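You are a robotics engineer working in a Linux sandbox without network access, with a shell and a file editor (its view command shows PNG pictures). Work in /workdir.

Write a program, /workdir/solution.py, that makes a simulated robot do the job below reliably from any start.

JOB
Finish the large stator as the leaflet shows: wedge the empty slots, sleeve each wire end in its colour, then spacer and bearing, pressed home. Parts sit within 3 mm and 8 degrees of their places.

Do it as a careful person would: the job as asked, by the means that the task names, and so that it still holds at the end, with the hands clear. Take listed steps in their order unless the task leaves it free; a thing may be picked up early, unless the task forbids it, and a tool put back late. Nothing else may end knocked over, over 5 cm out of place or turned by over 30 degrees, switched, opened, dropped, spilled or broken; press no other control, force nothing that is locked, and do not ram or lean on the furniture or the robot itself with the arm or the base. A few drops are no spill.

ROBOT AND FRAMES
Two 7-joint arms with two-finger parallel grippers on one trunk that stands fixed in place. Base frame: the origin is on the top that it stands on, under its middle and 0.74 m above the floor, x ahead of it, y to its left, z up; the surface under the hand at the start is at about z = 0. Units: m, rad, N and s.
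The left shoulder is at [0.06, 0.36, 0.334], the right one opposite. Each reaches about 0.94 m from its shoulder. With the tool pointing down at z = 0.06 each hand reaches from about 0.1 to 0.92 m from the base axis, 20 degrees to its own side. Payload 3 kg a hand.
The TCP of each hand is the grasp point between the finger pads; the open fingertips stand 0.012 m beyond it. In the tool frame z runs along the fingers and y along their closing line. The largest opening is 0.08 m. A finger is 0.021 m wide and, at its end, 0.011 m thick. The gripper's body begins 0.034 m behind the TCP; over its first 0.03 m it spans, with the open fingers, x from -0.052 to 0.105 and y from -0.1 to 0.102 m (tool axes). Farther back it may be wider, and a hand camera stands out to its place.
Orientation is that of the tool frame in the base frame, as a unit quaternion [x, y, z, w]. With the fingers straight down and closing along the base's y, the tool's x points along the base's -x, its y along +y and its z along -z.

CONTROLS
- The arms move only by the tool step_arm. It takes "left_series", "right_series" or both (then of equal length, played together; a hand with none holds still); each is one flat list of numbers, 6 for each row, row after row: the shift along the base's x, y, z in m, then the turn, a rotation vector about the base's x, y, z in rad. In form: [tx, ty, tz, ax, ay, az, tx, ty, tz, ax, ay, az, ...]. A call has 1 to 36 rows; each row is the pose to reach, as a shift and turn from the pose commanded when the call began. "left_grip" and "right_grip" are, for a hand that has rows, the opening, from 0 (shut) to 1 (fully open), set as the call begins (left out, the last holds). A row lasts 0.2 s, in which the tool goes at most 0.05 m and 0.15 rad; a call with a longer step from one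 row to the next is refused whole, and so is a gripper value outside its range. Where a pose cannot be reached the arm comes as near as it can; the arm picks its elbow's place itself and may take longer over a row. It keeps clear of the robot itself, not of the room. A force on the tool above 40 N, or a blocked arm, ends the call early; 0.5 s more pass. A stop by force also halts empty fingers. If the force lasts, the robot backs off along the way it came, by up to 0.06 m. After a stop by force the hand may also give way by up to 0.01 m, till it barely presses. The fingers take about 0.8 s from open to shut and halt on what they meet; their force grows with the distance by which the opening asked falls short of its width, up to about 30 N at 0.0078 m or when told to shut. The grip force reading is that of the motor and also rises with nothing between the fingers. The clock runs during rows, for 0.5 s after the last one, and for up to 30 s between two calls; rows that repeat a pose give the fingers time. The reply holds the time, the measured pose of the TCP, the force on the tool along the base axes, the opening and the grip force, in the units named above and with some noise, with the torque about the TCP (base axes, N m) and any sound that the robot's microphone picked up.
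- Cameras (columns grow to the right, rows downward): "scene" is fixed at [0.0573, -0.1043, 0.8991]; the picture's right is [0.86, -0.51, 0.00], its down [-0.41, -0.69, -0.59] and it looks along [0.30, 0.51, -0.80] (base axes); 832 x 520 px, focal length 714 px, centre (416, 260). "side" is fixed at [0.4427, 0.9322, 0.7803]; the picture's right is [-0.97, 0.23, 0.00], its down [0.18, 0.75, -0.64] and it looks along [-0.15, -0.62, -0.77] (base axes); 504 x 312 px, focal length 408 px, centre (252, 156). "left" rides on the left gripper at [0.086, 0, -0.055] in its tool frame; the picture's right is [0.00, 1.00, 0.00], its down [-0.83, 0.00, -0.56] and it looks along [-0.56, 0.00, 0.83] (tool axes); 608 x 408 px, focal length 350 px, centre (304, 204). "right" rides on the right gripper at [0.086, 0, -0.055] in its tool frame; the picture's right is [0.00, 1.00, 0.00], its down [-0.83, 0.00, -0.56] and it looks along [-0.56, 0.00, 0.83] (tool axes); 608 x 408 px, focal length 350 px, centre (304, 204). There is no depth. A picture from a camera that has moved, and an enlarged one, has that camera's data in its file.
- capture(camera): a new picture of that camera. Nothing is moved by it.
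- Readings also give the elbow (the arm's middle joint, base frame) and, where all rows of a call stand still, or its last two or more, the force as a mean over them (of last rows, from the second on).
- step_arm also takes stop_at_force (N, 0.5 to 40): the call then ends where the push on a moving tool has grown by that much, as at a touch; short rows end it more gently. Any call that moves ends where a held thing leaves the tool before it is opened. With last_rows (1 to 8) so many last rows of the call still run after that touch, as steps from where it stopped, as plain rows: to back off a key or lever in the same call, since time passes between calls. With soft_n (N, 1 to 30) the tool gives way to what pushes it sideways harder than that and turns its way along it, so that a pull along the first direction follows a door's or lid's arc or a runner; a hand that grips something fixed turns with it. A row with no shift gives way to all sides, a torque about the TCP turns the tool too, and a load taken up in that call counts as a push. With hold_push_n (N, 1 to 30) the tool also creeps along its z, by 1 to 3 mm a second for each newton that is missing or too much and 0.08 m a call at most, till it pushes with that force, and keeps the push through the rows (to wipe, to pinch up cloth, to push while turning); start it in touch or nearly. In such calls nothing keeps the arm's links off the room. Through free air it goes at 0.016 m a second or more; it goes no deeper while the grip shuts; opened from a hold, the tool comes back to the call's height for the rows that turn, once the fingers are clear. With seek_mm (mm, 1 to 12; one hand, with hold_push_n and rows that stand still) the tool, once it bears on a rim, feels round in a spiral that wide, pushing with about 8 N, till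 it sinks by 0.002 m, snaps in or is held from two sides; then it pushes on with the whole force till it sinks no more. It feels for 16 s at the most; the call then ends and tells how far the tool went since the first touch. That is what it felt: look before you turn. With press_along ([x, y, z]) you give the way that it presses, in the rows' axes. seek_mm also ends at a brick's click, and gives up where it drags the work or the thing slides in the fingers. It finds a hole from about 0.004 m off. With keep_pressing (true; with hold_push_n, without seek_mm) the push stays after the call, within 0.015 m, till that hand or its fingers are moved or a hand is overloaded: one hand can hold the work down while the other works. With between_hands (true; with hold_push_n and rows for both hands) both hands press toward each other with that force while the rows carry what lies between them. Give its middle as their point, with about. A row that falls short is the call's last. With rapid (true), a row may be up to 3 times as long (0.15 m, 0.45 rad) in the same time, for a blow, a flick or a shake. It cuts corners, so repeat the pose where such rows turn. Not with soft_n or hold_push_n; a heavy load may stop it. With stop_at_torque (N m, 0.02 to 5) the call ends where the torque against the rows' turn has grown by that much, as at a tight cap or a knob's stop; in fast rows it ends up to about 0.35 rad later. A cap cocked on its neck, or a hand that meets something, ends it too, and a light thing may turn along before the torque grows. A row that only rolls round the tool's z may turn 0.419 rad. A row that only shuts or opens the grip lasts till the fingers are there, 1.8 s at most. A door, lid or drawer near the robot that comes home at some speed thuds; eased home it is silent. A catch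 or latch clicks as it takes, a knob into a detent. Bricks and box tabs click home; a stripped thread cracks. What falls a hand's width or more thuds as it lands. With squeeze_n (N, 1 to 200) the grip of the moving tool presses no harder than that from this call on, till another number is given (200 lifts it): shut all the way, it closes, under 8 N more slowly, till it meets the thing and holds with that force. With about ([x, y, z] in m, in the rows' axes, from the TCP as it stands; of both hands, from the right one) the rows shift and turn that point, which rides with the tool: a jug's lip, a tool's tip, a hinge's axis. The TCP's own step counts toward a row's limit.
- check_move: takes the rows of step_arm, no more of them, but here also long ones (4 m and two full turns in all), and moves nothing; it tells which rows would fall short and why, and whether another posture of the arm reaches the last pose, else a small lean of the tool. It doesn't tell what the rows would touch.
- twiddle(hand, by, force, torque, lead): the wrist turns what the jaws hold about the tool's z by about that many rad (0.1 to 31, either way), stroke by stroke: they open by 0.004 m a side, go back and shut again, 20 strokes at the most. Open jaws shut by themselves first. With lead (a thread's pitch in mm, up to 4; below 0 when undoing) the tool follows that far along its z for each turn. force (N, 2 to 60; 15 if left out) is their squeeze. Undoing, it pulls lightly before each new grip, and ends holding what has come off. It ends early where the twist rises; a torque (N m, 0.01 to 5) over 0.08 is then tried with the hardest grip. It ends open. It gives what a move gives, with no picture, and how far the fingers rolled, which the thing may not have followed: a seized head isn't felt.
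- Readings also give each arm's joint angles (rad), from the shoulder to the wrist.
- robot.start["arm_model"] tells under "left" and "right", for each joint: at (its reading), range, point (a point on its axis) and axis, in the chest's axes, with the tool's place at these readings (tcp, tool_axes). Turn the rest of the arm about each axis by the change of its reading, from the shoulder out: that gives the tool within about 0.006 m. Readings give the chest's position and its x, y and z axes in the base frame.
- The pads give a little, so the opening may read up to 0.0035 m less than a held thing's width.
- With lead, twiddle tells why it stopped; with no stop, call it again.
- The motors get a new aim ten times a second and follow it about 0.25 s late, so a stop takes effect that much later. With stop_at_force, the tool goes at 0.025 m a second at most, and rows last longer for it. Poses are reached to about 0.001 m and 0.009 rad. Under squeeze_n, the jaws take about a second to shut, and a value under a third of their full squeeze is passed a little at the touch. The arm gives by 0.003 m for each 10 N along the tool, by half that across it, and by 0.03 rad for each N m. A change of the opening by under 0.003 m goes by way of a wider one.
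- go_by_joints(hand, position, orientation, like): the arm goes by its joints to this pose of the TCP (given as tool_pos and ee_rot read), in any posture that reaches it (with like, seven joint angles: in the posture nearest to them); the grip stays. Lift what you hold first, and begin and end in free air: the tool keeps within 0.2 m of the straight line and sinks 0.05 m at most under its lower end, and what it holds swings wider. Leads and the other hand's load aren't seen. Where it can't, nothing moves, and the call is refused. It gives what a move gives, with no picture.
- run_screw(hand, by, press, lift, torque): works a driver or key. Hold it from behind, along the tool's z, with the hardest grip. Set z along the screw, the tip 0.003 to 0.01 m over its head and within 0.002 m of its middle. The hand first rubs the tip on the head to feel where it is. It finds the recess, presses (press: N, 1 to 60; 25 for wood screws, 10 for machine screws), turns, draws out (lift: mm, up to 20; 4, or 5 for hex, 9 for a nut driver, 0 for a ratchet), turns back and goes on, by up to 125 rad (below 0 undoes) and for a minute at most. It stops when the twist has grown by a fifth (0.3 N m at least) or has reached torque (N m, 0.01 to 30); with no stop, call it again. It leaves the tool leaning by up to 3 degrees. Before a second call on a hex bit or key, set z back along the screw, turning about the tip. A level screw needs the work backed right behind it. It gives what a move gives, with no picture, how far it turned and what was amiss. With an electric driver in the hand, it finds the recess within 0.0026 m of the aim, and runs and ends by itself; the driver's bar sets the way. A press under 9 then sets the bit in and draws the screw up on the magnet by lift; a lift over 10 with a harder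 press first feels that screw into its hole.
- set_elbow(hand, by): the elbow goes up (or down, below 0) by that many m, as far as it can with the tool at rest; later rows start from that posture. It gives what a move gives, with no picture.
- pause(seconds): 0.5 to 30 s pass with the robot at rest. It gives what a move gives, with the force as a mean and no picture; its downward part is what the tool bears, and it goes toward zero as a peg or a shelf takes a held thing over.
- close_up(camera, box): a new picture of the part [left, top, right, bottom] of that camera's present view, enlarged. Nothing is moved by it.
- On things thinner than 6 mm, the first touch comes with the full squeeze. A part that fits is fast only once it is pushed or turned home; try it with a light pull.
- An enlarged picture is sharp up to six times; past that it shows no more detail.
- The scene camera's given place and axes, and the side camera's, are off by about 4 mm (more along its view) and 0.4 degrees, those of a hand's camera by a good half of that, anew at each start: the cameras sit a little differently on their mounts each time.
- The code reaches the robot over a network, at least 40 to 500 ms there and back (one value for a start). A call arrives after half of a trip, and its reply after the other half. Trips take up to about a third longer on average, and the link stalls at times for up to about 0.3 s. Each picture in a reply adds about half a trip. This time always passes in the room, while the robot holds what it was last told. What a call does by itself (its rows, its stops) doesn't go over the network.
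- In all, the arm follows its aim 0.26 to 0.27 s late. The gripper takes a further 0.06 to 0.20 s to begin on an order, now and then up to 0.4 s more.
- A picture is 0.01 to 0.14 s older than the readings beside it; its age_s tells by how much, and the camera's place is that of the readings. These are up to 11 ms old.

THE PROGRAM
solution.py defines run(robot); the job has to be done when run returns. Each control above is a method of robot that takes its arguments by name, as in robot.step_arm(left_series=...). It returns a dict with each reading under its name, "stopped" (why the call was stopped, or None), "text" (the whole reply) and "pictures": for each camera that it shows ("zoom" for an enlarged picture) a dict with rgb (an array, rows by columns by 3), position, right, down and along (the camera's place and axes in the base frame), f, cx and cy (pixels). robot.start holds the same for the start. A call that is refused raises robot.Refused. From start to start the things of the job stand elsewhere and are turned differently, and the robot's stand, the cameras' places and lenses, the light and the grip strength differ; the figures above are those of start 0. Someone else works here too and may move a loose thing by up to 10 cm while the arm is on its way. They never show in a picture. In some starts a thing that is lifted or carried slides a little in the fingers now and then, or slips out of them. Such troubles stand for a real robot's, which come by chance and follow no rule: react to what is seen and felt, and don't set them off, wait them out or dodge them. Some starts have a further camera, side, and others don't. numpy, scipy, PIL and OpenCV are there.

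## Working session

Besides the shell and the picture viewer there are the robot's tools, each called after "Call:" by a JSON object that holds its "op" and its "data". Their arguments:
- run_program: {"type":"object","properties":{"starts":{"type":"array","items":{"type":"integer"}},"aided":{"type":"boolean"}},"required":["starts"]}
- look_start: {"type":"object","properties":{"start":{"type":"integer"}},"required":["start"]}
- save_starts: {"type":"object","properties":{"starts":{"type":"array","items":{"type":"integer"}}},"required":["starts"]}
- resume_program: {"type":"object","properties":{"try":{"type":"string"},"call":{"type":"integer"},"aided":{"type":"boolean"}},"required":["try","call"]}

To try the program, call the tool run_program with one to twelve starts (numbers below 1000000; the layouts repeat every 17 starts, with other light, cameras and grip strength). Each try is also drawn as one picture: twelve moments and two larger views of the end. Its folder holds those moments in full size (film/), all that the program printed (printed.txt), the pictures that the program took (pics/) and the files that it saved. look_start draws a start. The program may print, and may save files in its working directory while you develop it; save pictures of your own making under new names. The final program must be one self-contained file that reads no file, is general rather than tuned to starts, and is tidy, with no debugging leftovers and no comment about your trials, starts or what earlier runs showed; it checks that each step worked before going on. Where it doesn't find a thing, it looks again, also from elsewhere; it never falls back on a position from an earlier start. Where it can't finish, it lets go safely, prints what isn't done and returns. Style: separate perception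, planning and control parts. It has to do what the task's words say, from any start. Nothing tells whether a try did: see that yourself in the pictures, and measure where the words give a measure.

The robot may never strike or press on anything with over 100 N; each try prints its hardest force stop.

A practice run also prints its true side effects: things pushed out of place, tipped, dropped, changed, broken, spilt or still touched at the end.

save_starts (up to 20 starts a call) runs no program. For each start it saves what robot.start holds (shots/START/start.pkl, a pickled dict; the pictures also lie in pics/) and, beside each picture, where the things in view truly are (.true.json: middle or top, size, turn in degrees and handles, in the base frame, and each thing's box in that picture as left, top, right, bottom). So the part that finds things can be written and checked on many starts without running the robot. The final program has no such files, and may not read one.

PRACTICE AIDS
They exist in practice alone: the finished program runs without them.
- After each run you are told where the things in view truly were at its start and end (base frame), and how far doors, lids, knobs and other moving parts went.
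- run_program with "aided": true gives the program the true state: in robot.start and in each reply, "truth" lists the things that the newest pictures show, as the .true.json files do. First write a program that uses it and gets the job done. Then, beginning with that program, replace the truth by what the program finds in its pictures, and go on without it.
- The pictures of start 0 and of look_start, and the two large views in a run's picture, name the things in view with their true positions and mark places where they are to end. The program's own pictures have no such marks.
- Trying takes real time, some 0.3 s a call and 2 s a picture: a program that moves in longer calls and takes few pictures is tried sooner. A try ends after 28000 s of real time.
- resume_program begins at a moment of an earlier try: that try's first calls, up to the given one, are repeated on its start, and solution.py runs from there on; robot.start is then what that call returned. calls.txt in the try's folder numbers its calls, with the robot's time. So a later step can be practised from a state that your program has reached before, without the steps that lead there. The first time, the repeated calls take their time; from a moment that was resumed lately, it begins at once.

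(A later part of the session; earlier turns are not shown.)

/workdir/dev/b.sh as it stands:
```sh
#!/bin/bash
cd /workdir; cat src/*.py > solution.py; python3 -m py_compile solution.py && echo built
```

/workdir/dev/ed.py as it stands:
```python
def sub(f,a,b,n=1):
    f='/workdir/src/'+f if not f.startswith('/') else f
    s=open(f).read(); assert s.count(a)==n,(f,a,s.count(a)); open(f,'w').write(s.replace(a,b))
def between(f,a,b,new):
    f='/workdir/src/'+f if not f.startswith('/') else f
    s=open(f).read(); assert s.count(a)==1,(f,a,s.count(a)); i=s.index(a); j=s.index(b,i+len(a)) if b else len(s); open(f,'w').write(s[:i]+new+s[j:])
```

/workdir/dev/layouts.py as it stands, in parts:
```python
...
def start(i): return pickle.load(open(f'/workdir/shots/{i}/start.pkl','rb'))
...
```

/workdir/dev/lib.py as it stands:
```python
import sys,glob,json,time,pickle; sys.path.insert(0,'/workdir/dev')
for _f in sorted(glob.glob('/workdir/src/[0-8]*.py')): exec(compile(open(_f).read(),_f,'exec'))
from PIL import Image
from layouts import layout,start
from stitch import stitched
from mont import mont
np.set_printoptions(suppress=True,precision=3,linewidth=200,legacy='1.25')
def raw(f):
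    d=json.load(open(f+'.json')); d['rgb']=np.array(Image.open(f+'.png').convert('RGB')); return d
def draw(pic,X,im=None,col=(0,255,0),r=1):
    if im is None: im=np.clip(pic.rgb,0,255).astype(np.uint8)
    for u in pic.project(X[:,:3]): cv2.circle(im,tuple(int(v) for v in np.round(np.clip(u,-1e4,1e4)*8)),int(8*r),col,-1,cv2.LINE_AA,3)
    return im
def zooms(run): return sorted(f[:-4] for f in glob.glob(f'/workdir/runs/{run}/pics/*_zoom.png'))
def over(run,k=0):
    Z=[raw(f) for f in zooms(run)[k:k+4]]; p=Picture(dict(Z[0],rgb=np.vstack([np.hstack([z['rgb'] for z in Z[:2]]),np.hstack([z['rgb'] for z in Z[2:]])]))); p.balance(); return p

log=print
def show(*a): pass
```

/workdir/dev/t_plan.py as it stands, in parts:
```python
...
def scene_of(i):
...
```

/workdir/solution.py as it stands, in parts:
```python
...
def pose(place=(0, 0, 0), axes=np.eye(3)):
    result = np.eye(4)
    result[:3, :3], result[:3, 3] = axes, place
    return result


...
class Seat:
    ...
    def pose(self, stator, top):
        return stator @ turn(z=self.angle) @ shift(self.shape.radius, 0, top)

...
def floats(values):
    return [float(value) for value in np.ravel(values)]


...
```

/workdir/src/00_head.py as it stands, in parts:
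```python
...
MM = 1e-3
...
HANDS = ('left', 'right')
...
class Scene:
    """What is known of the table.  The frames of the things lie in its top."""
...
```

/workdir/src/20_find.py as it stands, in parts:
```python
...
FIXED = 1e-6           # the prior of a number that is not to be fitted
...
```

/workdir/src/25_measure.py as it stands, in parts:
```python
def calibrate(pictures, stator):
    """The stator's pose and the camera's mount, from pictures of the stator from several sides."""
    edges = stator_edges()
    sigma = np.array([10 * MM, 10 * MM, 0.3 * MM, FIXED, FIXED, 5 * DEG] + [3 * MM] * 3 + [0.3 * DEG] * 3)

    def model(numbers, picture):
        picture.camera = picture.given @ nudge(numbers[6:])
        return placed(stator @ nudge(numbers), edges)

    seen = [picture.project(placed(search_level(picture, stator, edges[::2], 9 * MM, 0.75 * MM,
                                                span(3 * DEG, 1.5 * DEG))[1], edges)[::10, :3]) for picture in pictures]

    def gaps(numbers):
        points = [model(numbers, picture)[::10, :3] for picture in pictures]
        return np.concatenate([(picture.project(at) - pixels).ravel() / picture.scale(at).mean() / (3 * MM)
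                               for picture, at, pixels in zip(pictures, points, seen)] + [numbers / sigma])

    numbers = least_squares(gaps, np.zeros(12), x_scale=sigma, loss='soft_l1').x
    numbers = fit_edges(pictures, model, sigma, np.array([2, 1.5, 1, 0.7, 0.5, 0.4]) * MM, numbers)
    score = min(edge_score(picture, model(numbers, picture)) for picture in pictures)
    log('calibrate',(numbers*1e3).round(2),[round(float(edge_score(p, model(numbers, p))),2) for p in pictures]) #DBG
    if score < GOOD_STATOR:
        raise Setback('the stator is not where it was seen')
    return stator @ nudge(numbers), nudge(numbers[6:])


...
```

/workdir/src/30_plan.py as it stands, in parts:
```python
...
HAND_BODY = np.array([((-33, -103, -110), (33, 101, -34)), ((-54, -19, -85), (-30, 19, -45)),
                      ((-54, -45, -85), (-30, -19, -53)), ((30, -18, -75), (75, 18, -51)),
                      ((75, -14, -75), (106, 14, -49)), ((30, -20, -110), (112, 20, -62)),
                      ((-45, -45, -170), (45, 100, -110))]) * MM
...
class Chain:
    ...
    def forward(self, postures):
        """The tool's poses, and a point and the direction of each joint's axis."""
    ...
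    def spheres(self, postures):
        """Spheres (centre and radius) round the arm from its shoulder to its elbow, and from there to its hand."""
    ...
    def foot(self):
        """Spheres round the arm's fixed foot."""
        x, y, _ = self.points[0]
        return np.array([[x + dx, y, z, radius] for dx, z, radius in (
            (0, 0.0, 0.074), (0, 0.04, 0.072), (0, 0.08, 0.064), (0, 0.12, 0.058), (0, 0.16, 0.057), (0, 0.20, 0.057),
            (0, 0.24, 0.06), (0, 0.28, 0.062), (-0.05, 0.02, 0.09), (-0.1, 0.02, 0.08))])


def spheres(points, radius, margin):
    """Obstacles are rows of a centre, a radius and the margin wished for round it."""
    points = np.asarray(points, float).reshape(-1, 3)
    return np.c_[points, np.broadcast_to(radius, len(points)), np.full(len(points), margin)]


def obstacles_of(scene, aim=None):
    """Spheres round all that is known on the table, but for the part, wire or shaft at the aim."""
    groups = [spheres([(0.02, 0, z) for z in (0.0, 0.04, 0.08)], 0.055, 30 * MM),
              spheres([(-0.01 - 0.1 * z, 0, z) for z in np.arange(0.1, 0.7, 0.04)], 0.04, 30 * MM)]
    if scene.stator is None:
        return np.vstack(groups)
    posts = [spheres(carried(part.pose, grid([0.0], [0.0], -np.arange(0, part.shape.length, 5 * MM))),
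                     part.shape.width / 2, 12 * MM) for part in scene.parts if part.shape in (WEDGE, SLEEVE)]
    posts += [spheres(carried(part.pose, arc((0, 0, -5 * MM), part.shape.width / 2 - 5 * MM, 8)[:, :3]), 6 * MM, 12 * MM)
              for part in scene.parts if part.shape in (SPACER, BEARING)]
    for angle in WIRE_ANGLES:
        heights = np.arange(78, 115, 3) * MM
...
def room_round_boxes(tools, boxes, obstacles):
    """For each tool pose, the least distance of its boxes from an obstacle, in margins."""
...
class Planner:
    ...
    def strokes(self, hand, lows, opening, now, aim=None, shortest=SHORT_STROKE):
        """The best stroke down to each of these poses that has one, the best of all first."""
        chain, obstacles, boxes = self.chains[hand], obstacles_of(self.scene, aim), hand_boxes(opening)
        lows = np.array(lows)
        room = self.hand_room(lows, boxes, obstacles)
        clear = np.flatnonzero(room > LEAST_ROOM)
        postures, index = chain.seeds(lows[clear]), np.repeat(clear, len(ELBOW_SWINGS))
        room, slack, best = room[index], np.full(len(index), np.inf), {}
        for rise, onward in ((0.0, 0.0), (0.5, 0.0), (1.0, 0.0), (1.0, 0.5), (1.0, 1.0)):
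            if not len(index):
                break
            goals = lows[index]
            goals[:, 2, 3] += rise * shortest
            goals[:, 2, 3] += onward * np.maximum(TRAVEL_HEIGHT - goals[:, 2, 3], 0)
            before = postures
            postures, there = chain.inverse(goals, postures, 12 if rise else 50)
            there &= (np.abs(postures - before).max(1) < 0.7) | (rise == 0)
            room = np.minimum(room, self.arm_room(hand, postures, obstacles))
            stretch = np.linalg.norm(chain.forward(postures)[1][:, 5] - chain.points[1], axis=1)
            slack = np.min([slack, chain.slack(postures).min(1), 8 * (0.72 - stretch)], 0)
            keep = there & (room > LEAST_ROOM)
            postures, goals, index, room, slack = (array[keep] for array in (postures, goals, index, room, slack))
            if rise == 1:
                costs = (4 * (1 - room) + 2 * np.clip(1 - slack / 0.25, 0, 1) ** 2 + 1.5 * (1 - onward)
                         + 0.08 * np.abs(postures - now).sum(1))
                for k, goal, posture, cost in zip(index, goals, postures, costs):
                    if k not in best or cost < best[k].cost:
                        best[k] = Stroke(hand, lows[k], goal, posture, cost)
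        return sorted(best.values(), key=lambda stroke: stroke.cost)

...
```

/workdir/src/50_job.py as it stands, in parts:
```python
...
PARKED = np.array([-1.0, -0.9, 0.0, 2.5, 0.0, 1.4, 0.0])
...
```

```bash
cd /workdir/runs/015_start5; cat log.txt; cat ../../dev/mont.py; python3 ../../dev/mont.py /tmp/m.png 4 0.6 d00[5-9]*.jpg d01[0-2]*.jpg
```

```text
stator score 0.72
leaflet [(0.98, array([0.519, 0.189])), (0.48, array([ 0.639, -0.174])), (0.48, array([0.528, 0.42 ]))]
racks [(0.95, array([0.35 , 0.362])), (0.92, array([ 0.436, -0.034])), (0.88, array([0.1 , 0.57])), (0.75, array([0.1  , 0.654]))]
   spacer [0.47  0.254] 0.97 0.97 1.0
   bearing [0.275 0.046] 1.0 0.95 1.0
   bearing [0.568 0.051] 0.6 0.56 1.0
calibrate [ 1.8   2.5  -0.85 -0.    0.    2.38  1.33  1.43  2.86  1.24  1.94 -3.41] [0.79, 0.8, 0.76, 0.78]
leaflet [(0.98, array([0.519, 0.192])), (0.49, array([0.528, 0.423])), (0.49, array([ 0.639, -0.168]))]
racks [(0.95, array([0.35 , 0.362])), (0.92, array([ 0.438, -0.03 ])), (0.89, array([0.1 , 0.63])), (0.73, array([0.1  , 0.546]))]
   spacer [0.47  0.256] 0.99 0.97 1.0
   bearing [0.278 0.05 ] 1.0 0.95 1.0
wedge at 180 degrees left 2.79 tilt 0 t 40.0
  part white 0.88 1.0 [ 0.65 -1.32 -0.  ] [-0.07  0.05  0.01]
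  pick err [-0.37  0.09  0.1 ] None
  width 0.0105 [ 0.  -0.3  0.5]
  stator 0.54 [ 0.15  0.26 -0.04] [-0.   -0.    0.05]
  held white 0.62 [ 0.04 -0.39  0.81] [ 0.04  0.04 -0.04]
  hover err [ 0.07 -0.05 -1.63]
  entry err [-0.73 -0.25 -0.93] None [-0.8  0.6 -1.2]
  down err [ 0.07 -0.65 -0.33] None [-3.   0.8  0.2]
wedge at 0 degrees left 1.67 tilt 14 t 90.6
  part white 0.89 1.0 [-0.09 -2.02 -0.  ] [-0.04  0.18  0.05]
  pick err [-0.25  1.    0.09] None
  width 0.0101 [-0.2 -0.1 -0.2]
  stator 0.76 [-0.39 -0.59 -0.03] [-0.    0.   -0.01]
  held white 0.77 [-0.03 -0.6   0.42] [ 0.16 -0.01 -0.02]
  hover err [ 0.45 -0.63 -0.  ]
  entry err [ 0.45  0.77 -0.5 ] None [-0.1 -0.2 -0.4]
  down err [ 0.05  0.67 -0.2 ] None [-1.6  0.2  0.3]
wedge at 90 degrees right 3.33 tilt 0 t 132.3
  refused [-1.283 -0.489  2.215  2.065  0.99   0.86   1.36 ] [-1.206 -0.702  2.211  1.779  0.279  1.115 -1.163] it found no way there; nothing moved
  refused [-1.22  -0.618  2.18   1.918  0.667  1.     0.079] [-1.206 -0.702  2.211  1.779  0.279  1.115 -1.163] it found no way there; nothing moved
  refused [-1.22  -0.618  2.18   1.918  0.667  1.     0.079] [-1.213 -0.66   2.196  1.849  0.473  1.058 -0.542] it found no way there; nothing moved
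  refused [-1.213 -0.641  2.185  1.883  0.569  1.028 -0.234] [-1.213 -0.66   2.196  1.849  0.473  1.058 -0.542] it found no way there; nothing moved
import sys
from PIL import Image, ImageDraw
def mont(files,out='/tmp/a.png',cols=2,scale=1.0):
    ims=[Image.open(f) if isinstance(f,str) else Image.fromarray(f) for f in files]
    w,h=int(ims[0].size[0]*scale),int(ims[0].size[1]*scale)
    W=Image.new('RGB',(w*cols,h*((len(ims)+cols-1)//cols)))
    for n,im in enumerate(ims):
        im=im.convert('RGB').resize((w,h),Image.LANCZOS)
        if isinstance(files[n],str): ImageDraw.Draw(im).text((3,3),files[n].split('/')[-1],fill=(255,255,0))
        W.paste(im,(w*(n%cols),h*(n//cols)))
    W.save(out)
if __name__=='__main__':
    mont(sys.argv[4:],sys.argv[1],int(sys.argv[2]),float(sys.argv[3]))
```

View /tmp/m.png

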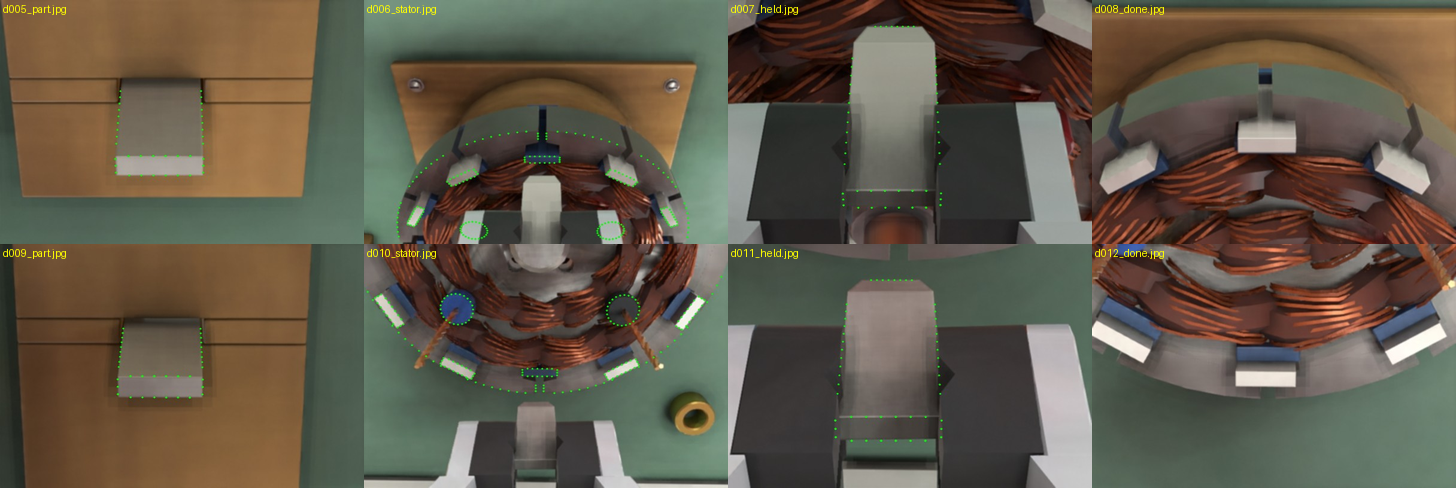

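```bash
cd /workdir; python3 - <<'E'
exec(open('/workdir/dev/t_plan.py').read().split("if __name__")[0])
sc=scene_of(5); st=start(5); pl=Planner(st,sc)
Q=np.array([[-1.283,-0.489,2.215,2.065,0.99,0.86,1.36],[-1.22,-0.618,2.18,1.918,0.667,1.,0.079],[-1.213,-0.641,2.185,1.883,0.569,1.028,-0.234],[-1.213,-0.66,2.196,1.849,0.473,1.058,-0.542],[-1.206,-0.702,2.211,1.779,0.279,1.115,-1.163]])
t,p,a=pl.chains['right'].forward(Q)
for k in range(5): print(t[k,:3,3],t[k,:3,0],t[k,:3,2],'elbow',p[k,3],'wrist',p[k,5])
print(sc.leaflet)
E
tail -12 runs/015_start5/calls.txt
```

```text
[0.364 0.16  0.186] [-0.471  0.814  0.339] [-0.169  0.294 -0.941] elbow [ 0.069 -0.157  0.59 ] wrist [0.316 0.071 0.387]
[0.353 0.173 0.18 ] [-0.849 -0.525  0.062] [-0.066 -0.01  -0.998] elbow [ 0.048 -0.129  0.564] wrist [0.296 0.123 0.392]
[0.351 0.174 0.18 ] [-0.583 -0.809  0.081] [-0.015 -0.089 -0.996] elbow [ 0.044 -0.124  0.559] wrist [0.288 0.135 0.393]
[0.351 0.175 0.181] [-0.241 -0.959  0.15 ] [ 0.037 -0.163 -0.986] elbow [ 0.042 -0.119  0.554] wrist [0.282 0.147 0.393]
[0.355 0.178 0.187] [ 0.47  -0.814  0.342] [ 0.171 -0.296 -0.94 ] elbow [ 0.036 -0.11   0.544] wrist [0.266 0.17  0.393]
[[ 1.     0.017  0.     0.522]
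 [-0.017  1.     0.     0.198]
 [ 0.     0.     1.     0.   ]
 [ 0.     0.     0.     1.   ]]
64 145.7 s go_by_joints
65 150.9 s go_by_joints
66 152.2 s step_arm
67 152.6 s close_up
68 157.3 s go_by_joints
69 158.6 s step_arm
70 159.0 s close_up
71 164.9 s go_by_joints
72 166.1 s step_arm
73 166.4 s close_up
74 169.8 s go_by_joints
75 171.9 s go_by_joints
```

View /workdir/runs/015_start5/film.png

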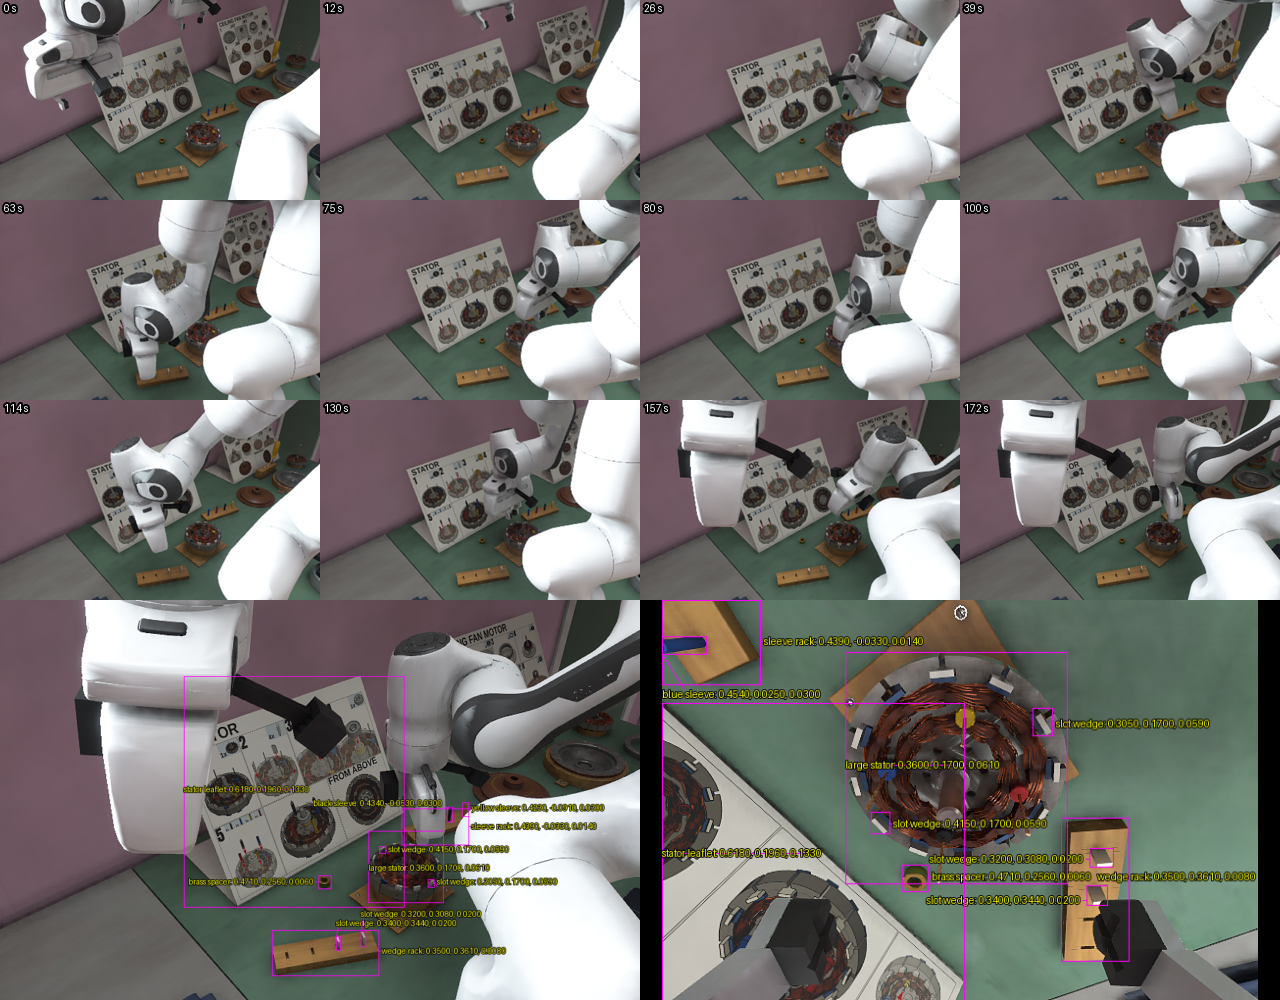

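```bash
cd /workdir; python3 - <<'E'
exec(open('/workdir/dev/ed.py').read())
sub('30_plan.py',"+ 0.08 * np.abs(postures - now).sum(1))","+ 0.2 * np.abs(postures[:, 2]) + 0.05 * np.abs(postures - now).sum(1))")
sub('30_plan.py',"spheres([(-0.01 - 0.1 * z, 0, z) for z in np.arange(0.1, 0.7, 0.04)], 0.04, 30 * MM)]","spheres([(-0.01 - 0.1 * z, 0, z) for z in np.arange(0.1, 0.8, 0.01)], np.linspace(0.04, 0.1, 70), 30 * MM)]")
sub('25_measure.py',"[10 * MM, 10 * MM, 0.3 * MM, FIXED","[10 * MM, 10 * MM, FIXED, FIXED")
E
dev/b.sh
```

```text
built
```

Call:
{"op": "run_program", "data": {"starts": [5,0,3]}}

```text
start 5: the program ran to its end; ended at 195 s after 92 calls; force stops 0; side effects: none; picture: runs/016_start5/film.png
truly, at the start (base frame, m): red sleeve middle [0.444, -0.014, 0.03], turned -105.0 degrees; yellow sleeve middle [0.423, -0.091, 0.03], turned -105.0 degrees; blue sleeve middle [0.454, 0.025, 0.03], turned -105.0 degrees; black sleeve middle [0.434, -0.053, 0.03], turned -105.0 degrees; slot wedge middle [0.379, 0.416, 0.02], turned -119.0 degrees; slot wedge middle [0.36, 0.381, 0.02], turned -119.0 degrees; slot wedge middle [0.341, 0.346, 0.02], turned -119.0 degrees; slot wedge middle [0.321, 0.311, 0.02], turned -119.0 degrees; brass spacer middle [0.471, 0.256, 0.006], turned 6.0 degrees; shielded bearing middle [0.277, 0.049, 0.005], turned 122.0 degrees; stator leaflet middle [0.618, 0.196, 0.133], turned -91.0 degrees; folded blue shorts middle [0.33, 0.683, 0.024], turned -89.0 degrees; folded grey shorts middle [0.324, 0.674, 0.008], turned -91.0 degrees; large stator middle [0.36, 0.17, 0.061], turned -90.0 degrees; sleeve rack middle [0.439, -0.033, 0.014], turned -105.0 degrees; wedge rack middle [0.35, 0.363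, 0.008], turned -119.0 degrees
truly, at the end (base frame, m): red sleeve middle [0.444, -0.014, 0.03], turned -105.0 degrees; yellow sleeve middle [0.423, -0.091, 0.03], turned -105.0 degrees; blue sleeve middle [0.454, 0.025, 0.03], turned -105.0 degrees; black sleeve middle [0.434, -0.053, 0.03], turned -105.0 degrees; slot wedge middle [0.305, 0.17, 0.059], turned 0.0 degrees; slot wedge middle [0.415, 0.17, 0.059], turned 180.0 degrees; slot wedge middle [0.34, 0.345, 0.02], turned -119.0 degrees; slot wedge middle [0.321, 0.31, 0.02], turned -119.0 degrees; brass spacer middle [0.471, 0.256, 0.006], turned 6.0 degrees; shielded bearing middle [0.277, 0.049, 0.005], turned 122.0 degrees; large stator middle [0.36, 0.17, 0.061], turned -90.0 degrees; wedge rack middle [0.35, 0.362, 0.008], turned -119.0 degrees; stator leaflet middle [0.618, 0.196, 0.133], turned -91.0 degrees; sleeve rack middle [0.439, -0.033, 0.014], turned -105.0 degrees
Not done: the way was refused: it found no way there; nothing moved

start 0: the program ran to its end; ended at 70 s after 37 calls; force stops 0; side effects: fs wedge is still touched; picture: runs/016_start0/film.png
truly, at the start (base frame, m): red sleeve middle [0.407, 0.211, 0.03], turned -78.0 degrees; yellow sleeve middle [0.424, 0.133, 0.03], turned -78.0 degrees; blue sleeve middle [0.398, 0.25, 0.03], turned -78.0 degrees; black sleeve middle [0.415, 0.172, 0.03], turned -78.0 degrees; slot wedge middle [0.414, 0.618, 0.02], turned -110.0 degrees; slot wedge middle [0.4, 0.581, 0.02], turned -110.0 degrees; slot wedge middle [0.386, 0.543, 0.02], turned -110.0 degrees; slot wedge middle [0.373, 0.506, 0.02], turned -110.0 degrees; brass spacer middle [0.215, 0.593, 0.006], turned 100.0 degrees; shielded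 bearing middle [0.463, 0.315, 0.005], turned -26.0 degrees; large stator middle [0.36, 0.37, 0.061], turned -90.0 degrees; wedge rack middle [0.393, 0.562, 0.008], turned -110.0 degrees; upper motor cover middle [0.415, -0.055, 0.021], turned -70.0 degrees; cover screw middle [0.505, -0.235, 0.041], turned -90.0 degrees; stator leaflet middle [0.641, 0.367, 0.133], turned -89.0 degrees; ceiling fan motor leaflet middle [0.637, -0.28, 0.133], turned -90.0 degrees
truly, at the end (base frame, m): red sleeve middle [0.407, 0.211, 0.03], turned -78.0 degrees; yellow sleeve middle [0.424, 0.133, 0.03], turned -78.0 degrees; blue sleeve middle [0.398, 0.25, 0.03], turned -78.0 degrees; black sleeve middle [0.415, 0.172, 0.03], turned -78.0 degrees; slot wedge middle [0.414, 0.618, 0.02], turned -110.0 degrees; slot wedge middle [0.4, 0.581, 0.02], turned -110.0 degrees; slot wedge middle [0.305, 0.378, 0.181], turned -171.0 degrees; slot wedge middle [0.373, 0.506, 0.02], turned -110.0 degrees; brass spacer middle [0.215, 0.593, 0.006], turned 100.0 degrees; shielded bearing middle [0.463, 0.315, 0.005], turned -26.0 degrees; large stator middle [0.36, 0.37, 0.061], turned -90.0 degrees; wedge rack middle [0.393, 0.562, 0.008], turned -110.0 degrees; sleeve rack middle [0.411, 0.191, 0.014], turned -78.0 degrees; stator leaflet middle [0.641, 0.367, 0.133], turned -89.0 degrees
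Not done: the way was refused: it found no way there; nothing moved

start 3: the program ran to its end; ended at 103 s after 41 calls; force stops 0; side effects: none; picture: runs/016_start3/film.png
truly, at the start (base frame, m): red sleeve middle [0.155, 0.009, 0.03], turned -55.0 degrees; yellow sleeve middle [0.2, -0.056, 0.03], turned -55.0 degrees; blue sleeve middle [0.132, 0.042, 0.03], turned -55.0 degrees; black sleeve middle [0.178, -0.024, 0.03], turned -55.0 degrees; slot wedge middle [0.187, 0.283, 0.02], turned -86.0 degrees; slot wedge middle [0.19, 0.243, 0.02], turned -86.0 degrees; slot wedge middle [0.193, 0.203, 0.02], turned -86.0 degrees; slot wedge middle [0.196, 0.163, 0.02], turned -86.0 degrees; brass spacer middle [0.396, 0.227, 0.006], turned -20.0 degrees; shielded bearing middle [0.344, -0.072, 0.005], turned -5.0 degrees; stator leaflet middle [0.579, 0.084, 0.133], turned -88.0 degrees; large stator middle [0.31, 0.12, 0.061], turned -90.0 degrees; folded blue shorts middle [0.28, 0.633, 0.024], turned -89.0 degrees; folded grey shorts middle [0.274, 0.624, 0.008], turned -91.0 degrees
truly, at the end (base frame, m): red sleeve middle [0.155, 0.009, 0.03], turned -55.0 degrees; yellow sleeve middle [0.2, -0.056, 0.03], turned -55.0 degrees; blue sleeve middle [0.132, 0.042, 0.03], turned -55.0 degrees; black sleeve middle [0.178, -0.024, 0.03], turned -55.0 degrees; slot wedge middle [0.187, 0.283, 0.02], turned -86.0 degrees; slot wedge middle [0.19, 0.243, 0.02], turned -86.0 degrees; slot wedge middle [0.193, 0.203, 0.02], turned -86.0 degrees; slot wedge middle [0.196, 0.163, 0.02], turned -86.0 degrees; brass spacer middle [0.396, 0.227, 0.006], turned -20.0 degrees; shielded bearing middle [0.344, -0.072, 0.005], turned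 -5.0 degrees; wedge rack middle [0.191, 0.223, 0.008], turned -86.0 degrees; large stator middle [0.31, 0.12, 0.061], turned -90.0 degrees; sleeve rack middle [0.166, -0.007, 0.014], turned -55.0 degrees; stator leaflet middle [0.579, 0.084, 0.133], turned -88.0 degrees
Not done: the way was refused: it found no way there; nothing moved
```

```bash
cd /workdir; for s in 5 0 3; do echo == $s; grep -v "^  *spacer\|^  *bearing\|^racks\|^leaflet" runs/016_start$s/log.txt | tail -14; done
```

```text
== 5
  held white 0.56 [-1.57 -0.1   1.08] [ 0.15  0.68 -0.03]
  hover err [0.45 0.13 0.66]
  entry err [0.35 0.33 2.86] stopped in row 7 (left hand): the force on the tool changed by as much as was asked; the commanded pose now lies on the row's line, as far along as the tool got [-0.6 -1.3  0.2]
  stator 0.7 [-0.13  0.04 -0.15] [-0.    0.    0.05]
  held white 0.7 [-0.84 -0.23  3.15] [-0.27 -4.16 -0.01]
  hover err [ 0.09 -1.41 -0.33]
  entry err [ 0.09 -1.41  0.37] None [0.6 1.1 0.2]
  down err [-0.21  0.29 -0.33] None [-1.2  0.   0.5]
wedge at 90 degrees right 3.03 tilt 0 t 152.5
calibrate [ 1.11  0.97  0.   -0.    0.   -7.01 -1.54 -0.27  0.29  2.57  1.41 -2.56] [0.76, 0.75, 0.67, 0.77]
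  refused [ 1.108  0.473  0.042  1.77  -0.333  1.136 -0.77 ] [ 1.199  0.686  0.     1.46  -0.     0.996  0.129] it found no way there; nothing moved
  refused [ 1.108  0.473  0.042  1.77  -0.333  1.136 -0.77 ] [ 1.154  0.579  0.021  1.615 -0.167  1.066 -0.32 ] it found no way there; nothing moved
  refused [ 1.127  0.529  0.037  1.688 -0.255  1.108 -0.539] [ 1.154  0.579  0.021  1.615 -0.167  1.066 -0.32 ] it found no way there; nothing moved
  refused [ 1.127  0.529  0.037  1.688 -0.255  1.108 -0.539] [ 1.14   0.554  0.029  1.651 -0.211  1.087 -0.43 ] it found no way there; nothing moved
== 0
stator score 0.71
calibrate [ 0.96  0.69  0.   -0.    0.    1.28  1.73 -0.23  5.47 -3.38 -0.41 -3.68] [0.8, 0.79, 0.74, 0.78]
wedge at 180 degrees left 3.87 tilt 7 t 35.6
  part white 0.82 1.0 [-0.2   0.82 -0.  ] [-0.12  0.02  0.04]
  pick err [-0.98 -0.51  0.7 ] None
  width 0.0103 [-0.2  0.1  0.1]
  refused [ 0.864 -1.375 -1.15   2.927 -0.944  1.506  0.965] [ 1.047 -1.716 -1.345  2.965 -1.277  1.831  0.895] it found no way there; nothing moved
  refused [ 0.958 -1.543 -1.244  2.946 -1.107  1.669  0.93 ] [ 1.047 -1.716 -1.345  2.965 -1.277  1.831  0.895] it found no way there; nothing moved
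  refused [ 0.958 -1.543 -1.244  2.946 -1.107  1.669  0.93 ] [ 1.003 -1.629 -1.295  2.956 -1.192  1.75   0.912] it found no way there; nothing moved
  refused [ 0.958 -1.543 -1.244  2.946 -1.107  1.669  0.93 ] [ 0.98  -1.586 -1.269  2.951 -1.149  1.709  0.921] it found no way there; nothing moved
== 3
stator score 0.72
calibrate [-0.22  0.73 -0.   -0.   -0.   -5.97  0.11 -0.65  2.86 -0.27 -1.39  3.47] [0.79, 0.69, 0.77, 0.76]
wedge at 180 degrees right 3.58 tilt 0 t 45.6
calibrate [ 0.89 -0.59  0.   -0.   -0.    8.52 -1.43 -1.09 -4.53  2.8  -0.11 -2.33] [0.8, 0.71, 0.77, 0.78]
  refused [ 1.091  0.297  0.098  2.046 -0.351  1.054 -0.696] [ 1.359  0.389  0.     1.953  0.     0.8   -0.276] it found no way there; nothing moved
  refused [ 1.187  0.346  0.091  1.995 -0.194  0.937 -0.478] [ 1.359  0.389  0.     1.953  0.     0.8   -0.276] it found no way there; nothing moved
  refused [ 1.264  0.368  0.054  1.972 -0.098  0.873 -0.372] [ 1.359  0.389  0.     1.953  0.     0.8   -0.276] it found no way there; nothing moved
  refused [ 1.264  0.368  0.054  1.972 -0.098  0.873 -0.372] [ 1.311  0.378  0.027  1.962 -0.049  0.837 -0.324] it found no way there; nothing moved
```

```bash
cd /workdir; python3 - <<'E'
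exec(open('/workdir/dev/t_plan.py').read().split("if __name__")[0])
st=start(5); pl=Planner(st,Scene())
def d(h,Q):
    Q=np.array(Q); t,p,a=pl.chains[h].forward(Q)
    for k in range(len(Q)): print(h,'tcp',t[k,:3,3],'x',t[k,:3,0],'z',t[k,:3,2],'elbow',p[k,3],'wrist',p[k,5])
    print()
d('right',[[1.127,0.529,0.037,1.688,-0.255,1.108,-0.539],[1.14,0.554,0.029,1.651,-0.211,1.087,-0.43],[1.199,0.686,0.,1.46,-0.,0.996,0.129]])
d('right',[[1.264,0.368,0.054,1.972,-0.098,0.873,-0.372],[1.311,0.378,0.027,1.962,-0.049,0.837,-0.324],[1.359,0.389,0.,1.953,0.,0.8,-0.276]])
d('left',[[0.958,-1.543,-1.244,2.946,-1.107,1.669,0.93],[0.98,-1.586,-1.269,2.951,-1.149,1.709,0.921],[1.047,-1.716,-1.345,2.965,-1.277,1.831,0.895]])
d('left',[PARKED])
E
cat runs/016_start5/calls.txt | tail -5
```

```text
right tcp [0.347 0.212 0.184] x [ 0.244 -0.935  0.258] z [ 0.124 -0.234 -0.964] elbow [ 0.156 -0.15   0.565] wrist [0.296 0.177 0.4  ]
right tcp [0.343 0.229 0.183] x [ 0.126 -0.97   0.206] z [ 0.102 -0.194 -0.976] elbow [ 0.157 -0.144  0.559] wrist [0.296 0.186 0.398]
right tcp [0.321 0.31  0.18 ] x [-0.48  -0.877  0.   ] z [-0. -0. -1.] elbow [ 0.156 -0.114  0.526] wrist [0.29  0.228 0.387]

right tcp [0.218 0.216 0.179] x [ 0.179 -0.98   0.085] z [ 0.036 -0.08  -0.996] elbow [ 0.113 -0.177  0.599] wrist [0.194 0.147 0.392]
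right tcp [0.204 0.23  0.18 ] x [ 0.122 -0.992  0.042] z [ 0.018 -0.04  -0.999] elbow [ 0.108 -0.173  0.597] wrist [0.183 0.152 0.39 ]
right tcp [0.19  0.243 0.18 ] x [ 0.064 -0.998  0.   ] z [-0. -0. -1.] elbow [ 0.101 -0.168  0.595] wrist [0.171 0.157 0.387]

left tcp [0.304 0.378 0.199] x [-0.979 -0.143  0.147] z [-0.141 -0.053 -0.989] elbow [-0.057  0.663  0.369] wrist [0.272 0.451 0.409]
left tcp [0.304 0.377 0.194] x [-0.984 -0.107  0.141] z [-0.138 -0.04  -0.99 ] elbow [-0.051  0.667  0.354] wrist [0.272 0.449 0.405]
left tcp [0.305 0.37  0.18 ] x [-0.993 -0.002  0.122] z [-0.122  0.    -0.993] elbow [-0.028  0.673  0.307] wrist [0.275 0.439 0.392]

left tcp [0.226 0.618 0.474] x [-0.535 -0.833 -0.141] z [ 0.076  0.119 -0.99 ] elbow [-0.046  0.195  0.595] wrist [0.163 0.52  0.666]

84 187.6 s go_by_joints
85 188.9 s step_arm
86 189.2 s close_up
87 192.3 s step_arm
88 194.4 s go_by_joints
```

View /workdir/start0/pics/000_side.png

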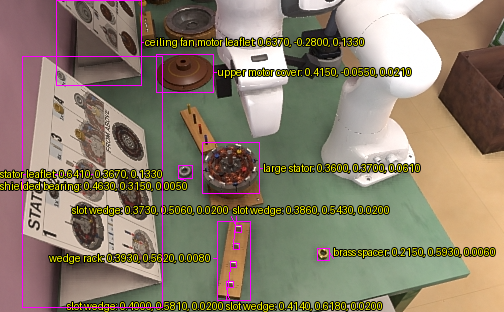

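```bash
cd /workdir; cat src/[0-4]*.py src/90*.py > solution.py; cat >> solution.py <<'E'
def run(robot):
    pl=Planner(robot.start,Scene()) if 'arm_model' in robot.start else None
    print(list(robot.start))
    r=robot.pause(seconds=.5); print(r['text'])
    P=pose(r['right_tool_pos'],Rotation.from_quat(r['right_ee_rot']).as_matrix())
    def go(p,R,like=None):
        k=dict(like=like) if like is not None else {}
        try:
            r=robot.go_by_joints(hand='right',position=floats(p),orientation=floats(Rotation.from_matrix(R).as_quat()),**k); print('ok',p,r['right_joint angles'],r['time'])
        except robot.Refused as e: print('refused',p,e)
    print(robot.check_move(right_series=[0,.02,0,0,0,0, 0,.05,0,0,0,0, -.03,.1,0,0,0,0])['text'])
    q=r['right_joint angles']
    go(P[:3,3]+[0,0,.02],P[:3,:3],q)
    go(P[:3,3]+[0,0.02,.0],P[:3,:3],q)
    go(P[:3,3]+[0,0.04,.0],P[:3,:3],q)
    go(P[:3,3]+[0,0.02,.1],P[:3,:3],q)
    go(P[:3,3]+[0,0.08,.1],P[:3,:3],q)
    G=pl.chains['right'].forward(np.array([[1.199,0.686,0.,1.46,-0.,0.996,0.129]]))[0][0]
    go(G[:3,3]+[0,0,.1],G[:3,:3],[1.199,0.686,0.,1.46,-0.,0.996,0.129])
    go(G[:3,3]+[0,0,.05],G[:3,:3],[1.199,0.686,0.,1.46,-0.,0.996,0.129])
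    go(G[:3,3],G[:3,:3],[1.199,0.686,0.,1.46,-0.,0.996,0.129])
    go(G[:3,3],G[:3,:3])
E
```

```text
(no output)
```

Call:
{"op": "resume_program", "data": {"try": "runs/016_start5", "call": 88}}

```text
start 5: the program ran to its end; ended at 203 s after 11 calls; force stops 0; side effects: none; picture: runs/017_start5/film.png
truly, at the start (base frame, m): red sleeve middle [0.444, -0.014, 0.03], turned -105.0 degrees; yellow sleeve middle [0.423, -0.091, 0.03], turned -105.0 degrees; blue sleeve middle [0.454, 0.025, 0.03], turned -105.0 degrees; black sleeve middle [0.434, -0.053, 0.03], turned -105.0 degrees; slot wedge middle [0.379, 0.416, 0.02], turned -119.0 degrees; slot wedge middle [0.36, 0.381, 0.02], turned -119.0 degrees; slot wedge middle [0.341, 0.346, 0.02], turned -119.0 degrees; slot wedge middle [0.321, 0.311, 0.02], turned -119.0 degrees; brass spacer middle [0.471, 0.256, 0.006], turned 6.0 degrees; shielded bearing middle [0.277, 0.049, 0.005], turned 122.0 degrees; stator leaflet middle [0.618, 0.196, 0.133], turned -91.0 degrees; folded blue shorts middle [0.33, 0.683, 0.024], turned -89.0 degrees; folded grey shorts middle [0.324, 0.674, 0.008], turned -91.0 degrees; large stator middle [0.36, 0.17, 0.061], turned -90.0 degrees; sleeve rack middle [0.439, -0.033, 0.014], turned -105.0 degrees; wedge rack middle [0.35, 0.363, 0.008], turned -119.0 degrees
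truly, at the end (base frame, m): red sleeve middle [0.444, -0.014, 0.03], turned -105.0 degrees; yellow sleeve middle [0.423, -0.091, 0.03], turned -105.0 degrees; blue sleeve middle [0.454, 0.025, 0.03], turned -105.0 degrees; black sleeve middle [0.434, -0.053, 0.03], turned -105.0 degrees; slot wedge middle [0.304, 0.17, 0.059], turned 0.0 degrees; slot wedge middle [0.416, 0.17, 0.059], turned -180.0 degrees; slot wedge middle [0.34, 0.345, 0.02], turned -119.0 degrees; slot wedge middle [0.321, 0.31, 0.02], turned -119.0 degrees; brass spacer middle [0.471, 0.256, 0.006], turned 6.0 degrees; shielded bearing middle [0.277, 0.049, 0.005], turned 122.0 degrees; wedge rack middle [0.35, 0.363, 0.008], turned -119.0 degrees; large stator middle [0.36, 0.17, 0.061], turned -90.0 degrees; stator leaflet middle [0.618, 0.196, 0.133], turned -91.0 degrees; sleeve rack middle [0.439, -0.033, 0.014], turned -105.0 degrees; folded blue shorts middle [0.33, 0.683, 0.024], turned -89.0 degrees; folded grey shorts middle [0.324, 0.674, 0.008], turned -91.0 degrees
['stopped', 'text', 'time', 'left_tool_pos', 'left_ee_rot', 'left_contact_force', 'left_torque', 'left_width', 'left_grasp_force', 'left_joint angles', 'left_elbow', 'right_tool_pos', 'right_ee_rot', 'right_contact_force', 'right_torque', 'right_width', 'right_grasp_force', 'right_joint angles', 'right_elbow', 'chest position', 'chest axes', 'pictures', 'arm_model']
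time: 191.6
left_tool_pos: [0.2253, 0.6176, 0.4736]
left_ee_rot: [-0.477, 0.876, 0.033, 0.061]
left_contact_force: [-0.6, -0.4, -0.2]
left_mean force: [-0.16, 0.14, 0.14]
left_torque: [-0.02, 0.01, -0.02]
left_width: 0.0171
left_grasp_force: 0.1
left_joint angles: [-0.986, -0.899, -0.009, 2.499, -0.009, 1.401, 0.005]
left_elbow: [-0.0496, 0.1982, 0.5955]
right_tool_pos: [0.3471, 0.2118, 0.1838]
right_ee_rot: [0.789, -0.6, 0.12, 0.053]
right_contact_force: [0.3, 0.1, -0.9]
right_mean force: [-0.03, -0.12, -0.05]
right_torque: [0.0, 0.04, 0.02]
right_width: 0.0218
right_grasp_force: 0.0
right_joint angles: [1.121, 0.525, 0.044, 1.695, -0.258, 1.1, -0.543]
right_elbow: [0.1564, -0.1508, 0.566]
chest position: [0.0001, 0.0001, 0.3341]
chest axes: [[1.0, 0.0, 0.0], [0.0, 1.0, 0.0], [0.0, 0.0, 1.0]]
right hand would fall short: row 3 (row 3: the arm would meet the other arm; short by 0.031 m and 0.0 rad; no clear posture reaches the last pose from here; it does with the tool turned by [0.262, 0.454, -0.07] rad about the base axes)
ok [0.347 0.212 0.204] [1.117, 0.497, 0.049, 1.686, -0.255, 1.134, -0.55] 193.0
refused [0.347 0.232 0.184] it found no way there; nothing moved
refused [0.347 0.252 0.184] it found no way there; nothing moved
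ok [0.347 0.232 0.284] [1.255, 0.476, -0.098, 1.508, -0.166, 1.323, -0.623] 195.1
ok [0.347 0.292 0.284] [1.295, 0.705, -0.131, 1.14, -0.119, 1.468, -0.63] 196.7
ok [0.321 0.31  0.28 ] [1.222, 0.588, -0.031, 1.358, 0.021, 1.197, 0.119] 198.8
refused [0.321 0.31  0.23 ] it found no way there; nothing moved
refused [0.321 0.31  0.18 ] it found no way there; nothing moved
ok [0.321 0.31  0.18 ] [0.394, 1.258, 1.353, 1.381, -1.222, 1.429, 0.644] 202.9
```

```bash
cd /workdir; cat > /tmp/t.py <<'E'
exec(open('/workdir/dev/t_plan.py').read().split("if __name__")[0])
st=start(5); pl=Planner(st,Scene())
def allsph(h,q):
    u,l=pl.chains[h].spheres(np.array([q])); return np.vstack([pl.chains[h].foot(),u[0],l[0]])
L=allsph('left',[-0.986,-0.899,-0.009,2.499,-0.009,1.401,0.005])
def d(q,tag):
    R=allsph('right',q); D=cdist(R[:,:3],L[:,:3])-R[:,3:]-L[:,3]; i,j=np.unravel_index(D.argmin(),D.shape)
    t=pl.chains['right'].forward(np.array([q]))[0]
    hb=room_round_boxes(t,HAND_BODY,np.c_[L,np.ones(len(L))])
    print(tag,round(D.min(),3),i,j,'hand',hb.round(3))
d([-1.213,-0.641,2.185,1.883,0.569,1.028,-0.234],'ok');d([-1.213,-0.66,2.196,1.849,0.473,1.058,-0.542],'NO')
d([1.127,0.529,0.037,1.688,-0.255,1.108,-0.539],'ok');d([1.14,0.554,0.029,1.651,-0.211,1.087,-0.43],'NO');d([1.199,0.686,0.,1.46,-0.,0.996,0.129],'NO')
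d([1.264,0.368,0.054,1.972,-0.098,0.873,-0.372],'ok');d([1.311,0.378,0.027,1.962,-0.049,0.837,-0.324],'NO')
for q in([1.255, 0.476, -0.098, 1.508, -0.166, 1.323, -0.623],[1.295, 0.705, -0.131, 1.14, -0.119, 1.468, -0.63],[1.222, 0.588, -0.031, 1.358, 0.021, 1.197, 0.119],[0.394, 1.258, 1.353, 1.381, -1.222, 1.429, 0.644]): d(q,'ok')
for q in [[0.864,-1.375,-1.15,2.927,-0.944,1.506,0.965],[0.958,-1.543,-1.244,2.946,-1.107,1.669,0.93],[0.98,-1.586,-1.269,2.951,-1.149,1.709,0.921],[1.047,-1.716,-1.345,2.965,-1.277,1.831,0.895]]:
    S=allsph('left',q); D=cdist(S[:14,:3],S[23:,:3])-S[:14,3:]-S[23:,3]; i,j=np.unravel_index(D.argmin(),D.shape)
    t=pl.chains['left'].forward(np.array([q]))[0]; A=S[:20]
    hb=[room_round_boxes(t,HAND_BODY[k:k+1],np.c_[A,np.ones(len(A))])[0].round(3) for k in range(7)]
    print(round(D.min(),3),i,j+23,hb)
E
python3 /tmp/t.py
```

```text
ok 0.068 27 10 hand [0.107]
NO 0.055 27 10 hand [0.088]
ok 0.056 27 10 hand [0.052]
NO 0.049 27 10 hand [0.045]
NO 0.015 27 10 hand [0.032]
ok 0.022 30 10 hand [0.001]
NO 0.009 30 10 hand [-0.012]
ok 0.092 27 10 hand [0.063]
ok 0.069 27 10 hand [0.052]
ok 0.08 27 10 hand [0.037]
ok 0.07 27 10 hand [0.031]
0.027 13 24 [0.103, 0.173, 0.185, 0.075, 0.05, 0.04, 0.092]
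0.02 13 24 [0.105, 0.17, 0.178, 0.07, 0.042, 0.029, 0.093]
0.018 13 24 [0.105, 0.171, 0.177, 0.071, 0.043, 0.028, 0.093]
0.012 13 24 [0.107, 0.174, 0.178, 0.076, 0.049, 0.03, 0.094]
```

```bash
cd /workdir; cat >> /tmp/t.py <<'E'
print(L); print(allsph('right',[1.127,0.529,0.037,1.688,-0.255,1.108,-0.539])[10:])
for h in HANDS: print(pl.chains[h].points,pl.chains[h].axes,pl.chains[h].zero)
E
python3 /tmp/t.py | tail -n +16
```

```text
[[ 0.06   0.36   0.     0.074]
 [ 0.06   0.36   0.04   0.072]
 [ 0.06   0.36   0.08   0.064]
 [ 0.06   0.36   0.12   0.058]
 [ 0.06   0.36   0.16   0.057]
 [ 0.06   0.36   0.2    0.057]
 [ 0.06   0.36   0.24   0.06 ]
 [ 0.06   0.36   0.28   0.062]
 [ 0.01   0.36   0.02   0.09 ]
 [-0.04   0.36   0.02   0.08 ]
 [ 0.119  0.321  0.334  0.062]
 [ 0.08   0.347  0.334  0.062]
 [ 0.041  0.373  0.334  0.062]
 [ 0.002  0.399  0.334  0.062]
 [ 0.06   0.36   0.334  0.062]
 [ 0.033  0.319  0.373  0.062]
 [ 0.006  0.278  0.413  0.062]
 [-0.022  0.236  0.452  0.062]
 [-0.049  0.195  0.491  0.062]
 [-0.076  0.154  0.531  0.062]
 [-0.049  0.197  0.595  0.062]
 [-0.014  0.251  0.607  0.062]
 [ 0.022  0.305  0.619  0.062]
 [ 0.057  0.359  0.631  0.062]
 [ 0.092  0.413  0.643  0.062]
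 [ 0.052  0.439  0.643  0.05 ]
 [ 0.074  0.502  0.655  0.05 ]
 [ 0.095  0.564  0.667  0.05 ]
 [ 0.162  0.521  0.667  0.056]
 [ 0.207  0.589  0.717  0.056]
 [ 0.214  0.599  0.632  0.048]
 [ 0.21   0.594  0.677  0.048]]
[[ 0.123 -0.39   0.334  0.062]
 [ 0.081 -0.37   0.334  0.062]
 [ 0.039 -0.35   0.334  0.062]
 [-0.003 -0.33   0.334  0.062]
 [ 0.06  -0.36   0.334  0.062]
 [ 0.074 -0.331  0.389  0.062]
 [ 0.087 -0.302  0.443  0.062]
 [ 0.101 -0.273  0.498  0.062]
 [ 0.115 -0.245  0.552  0.062]
 [ 0.129 -0.216  0.607  0.062]
 [ 0.156 -0.15   0.565  0.062]
 [ 0.18  -0.096  0.538  0.062]
 [ 0.203 -0.041  0.51   0.062]
 [ 0.226  0.014  0.483  0.062]
 [ 0.25   0.068  0.455  0.062]
 [ 0.204  0.08   0.446  0.05 ]
 [ 0.212  0.139  0.416  0.05 ]
 [ 0.22   0.197  0.385  0.05 ]
 [ 0.296  0.177  0.4    0.056]
 [ 0.316  0.269  0.42   0.056]
 [ 0.327  0.249  0.338  0.048]
 [ 0.321  0.26   0.381  0.048]]
[[ 0.06   0.36   0.334]
 [ 0.06   0.36   0.334]
 [-0.069  0.297  0.615]
 [-0.003  0.33   0.653]
 [ 0.339  0.5    0.561]
 [ 0.339  0.5    0.561]
 [ 0.418  0.539  0.454]] [[ 0.     0.    -1.   ]
 [-0.441  0.898  0.   ]
 [ 0.408  0.201 -0.89 ]
 [-0.446  0.895 -0.003]
 [-0.807 -0.401  0.433]
 [-0.445  0.896  0.   ]
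 [ 0.     0.     1.   ]] [-0.457 -0.472 -0.007  2.491 -0.003  1.123 -0.461]
[[ 0.06  -0.36   0.334]
 [ 0.06  -0.36   0.334]
 [ 0.129 -0.31   0.638]
 [ 0.19  -0.258  0.616]
 [ 0.49  -0.008  0.579]
 [ 0.49  -0.008  0.579]
 [ 0.558  0.049  0.472]] [[ 0.     0.     1.   ]
 [-0.587  0.81   0.   ]
 [ 0.22   0.159  0.962]
 [-0.64   0.768  0.019]
 [ 0.729  0.615 -0.301]
 [-0.645  0.765 -0.   ]
 [ 0.    -0.    -1.   ]] [ 0.628  0.275  0.07   1.602 -0.02   1.265  0.701]
```

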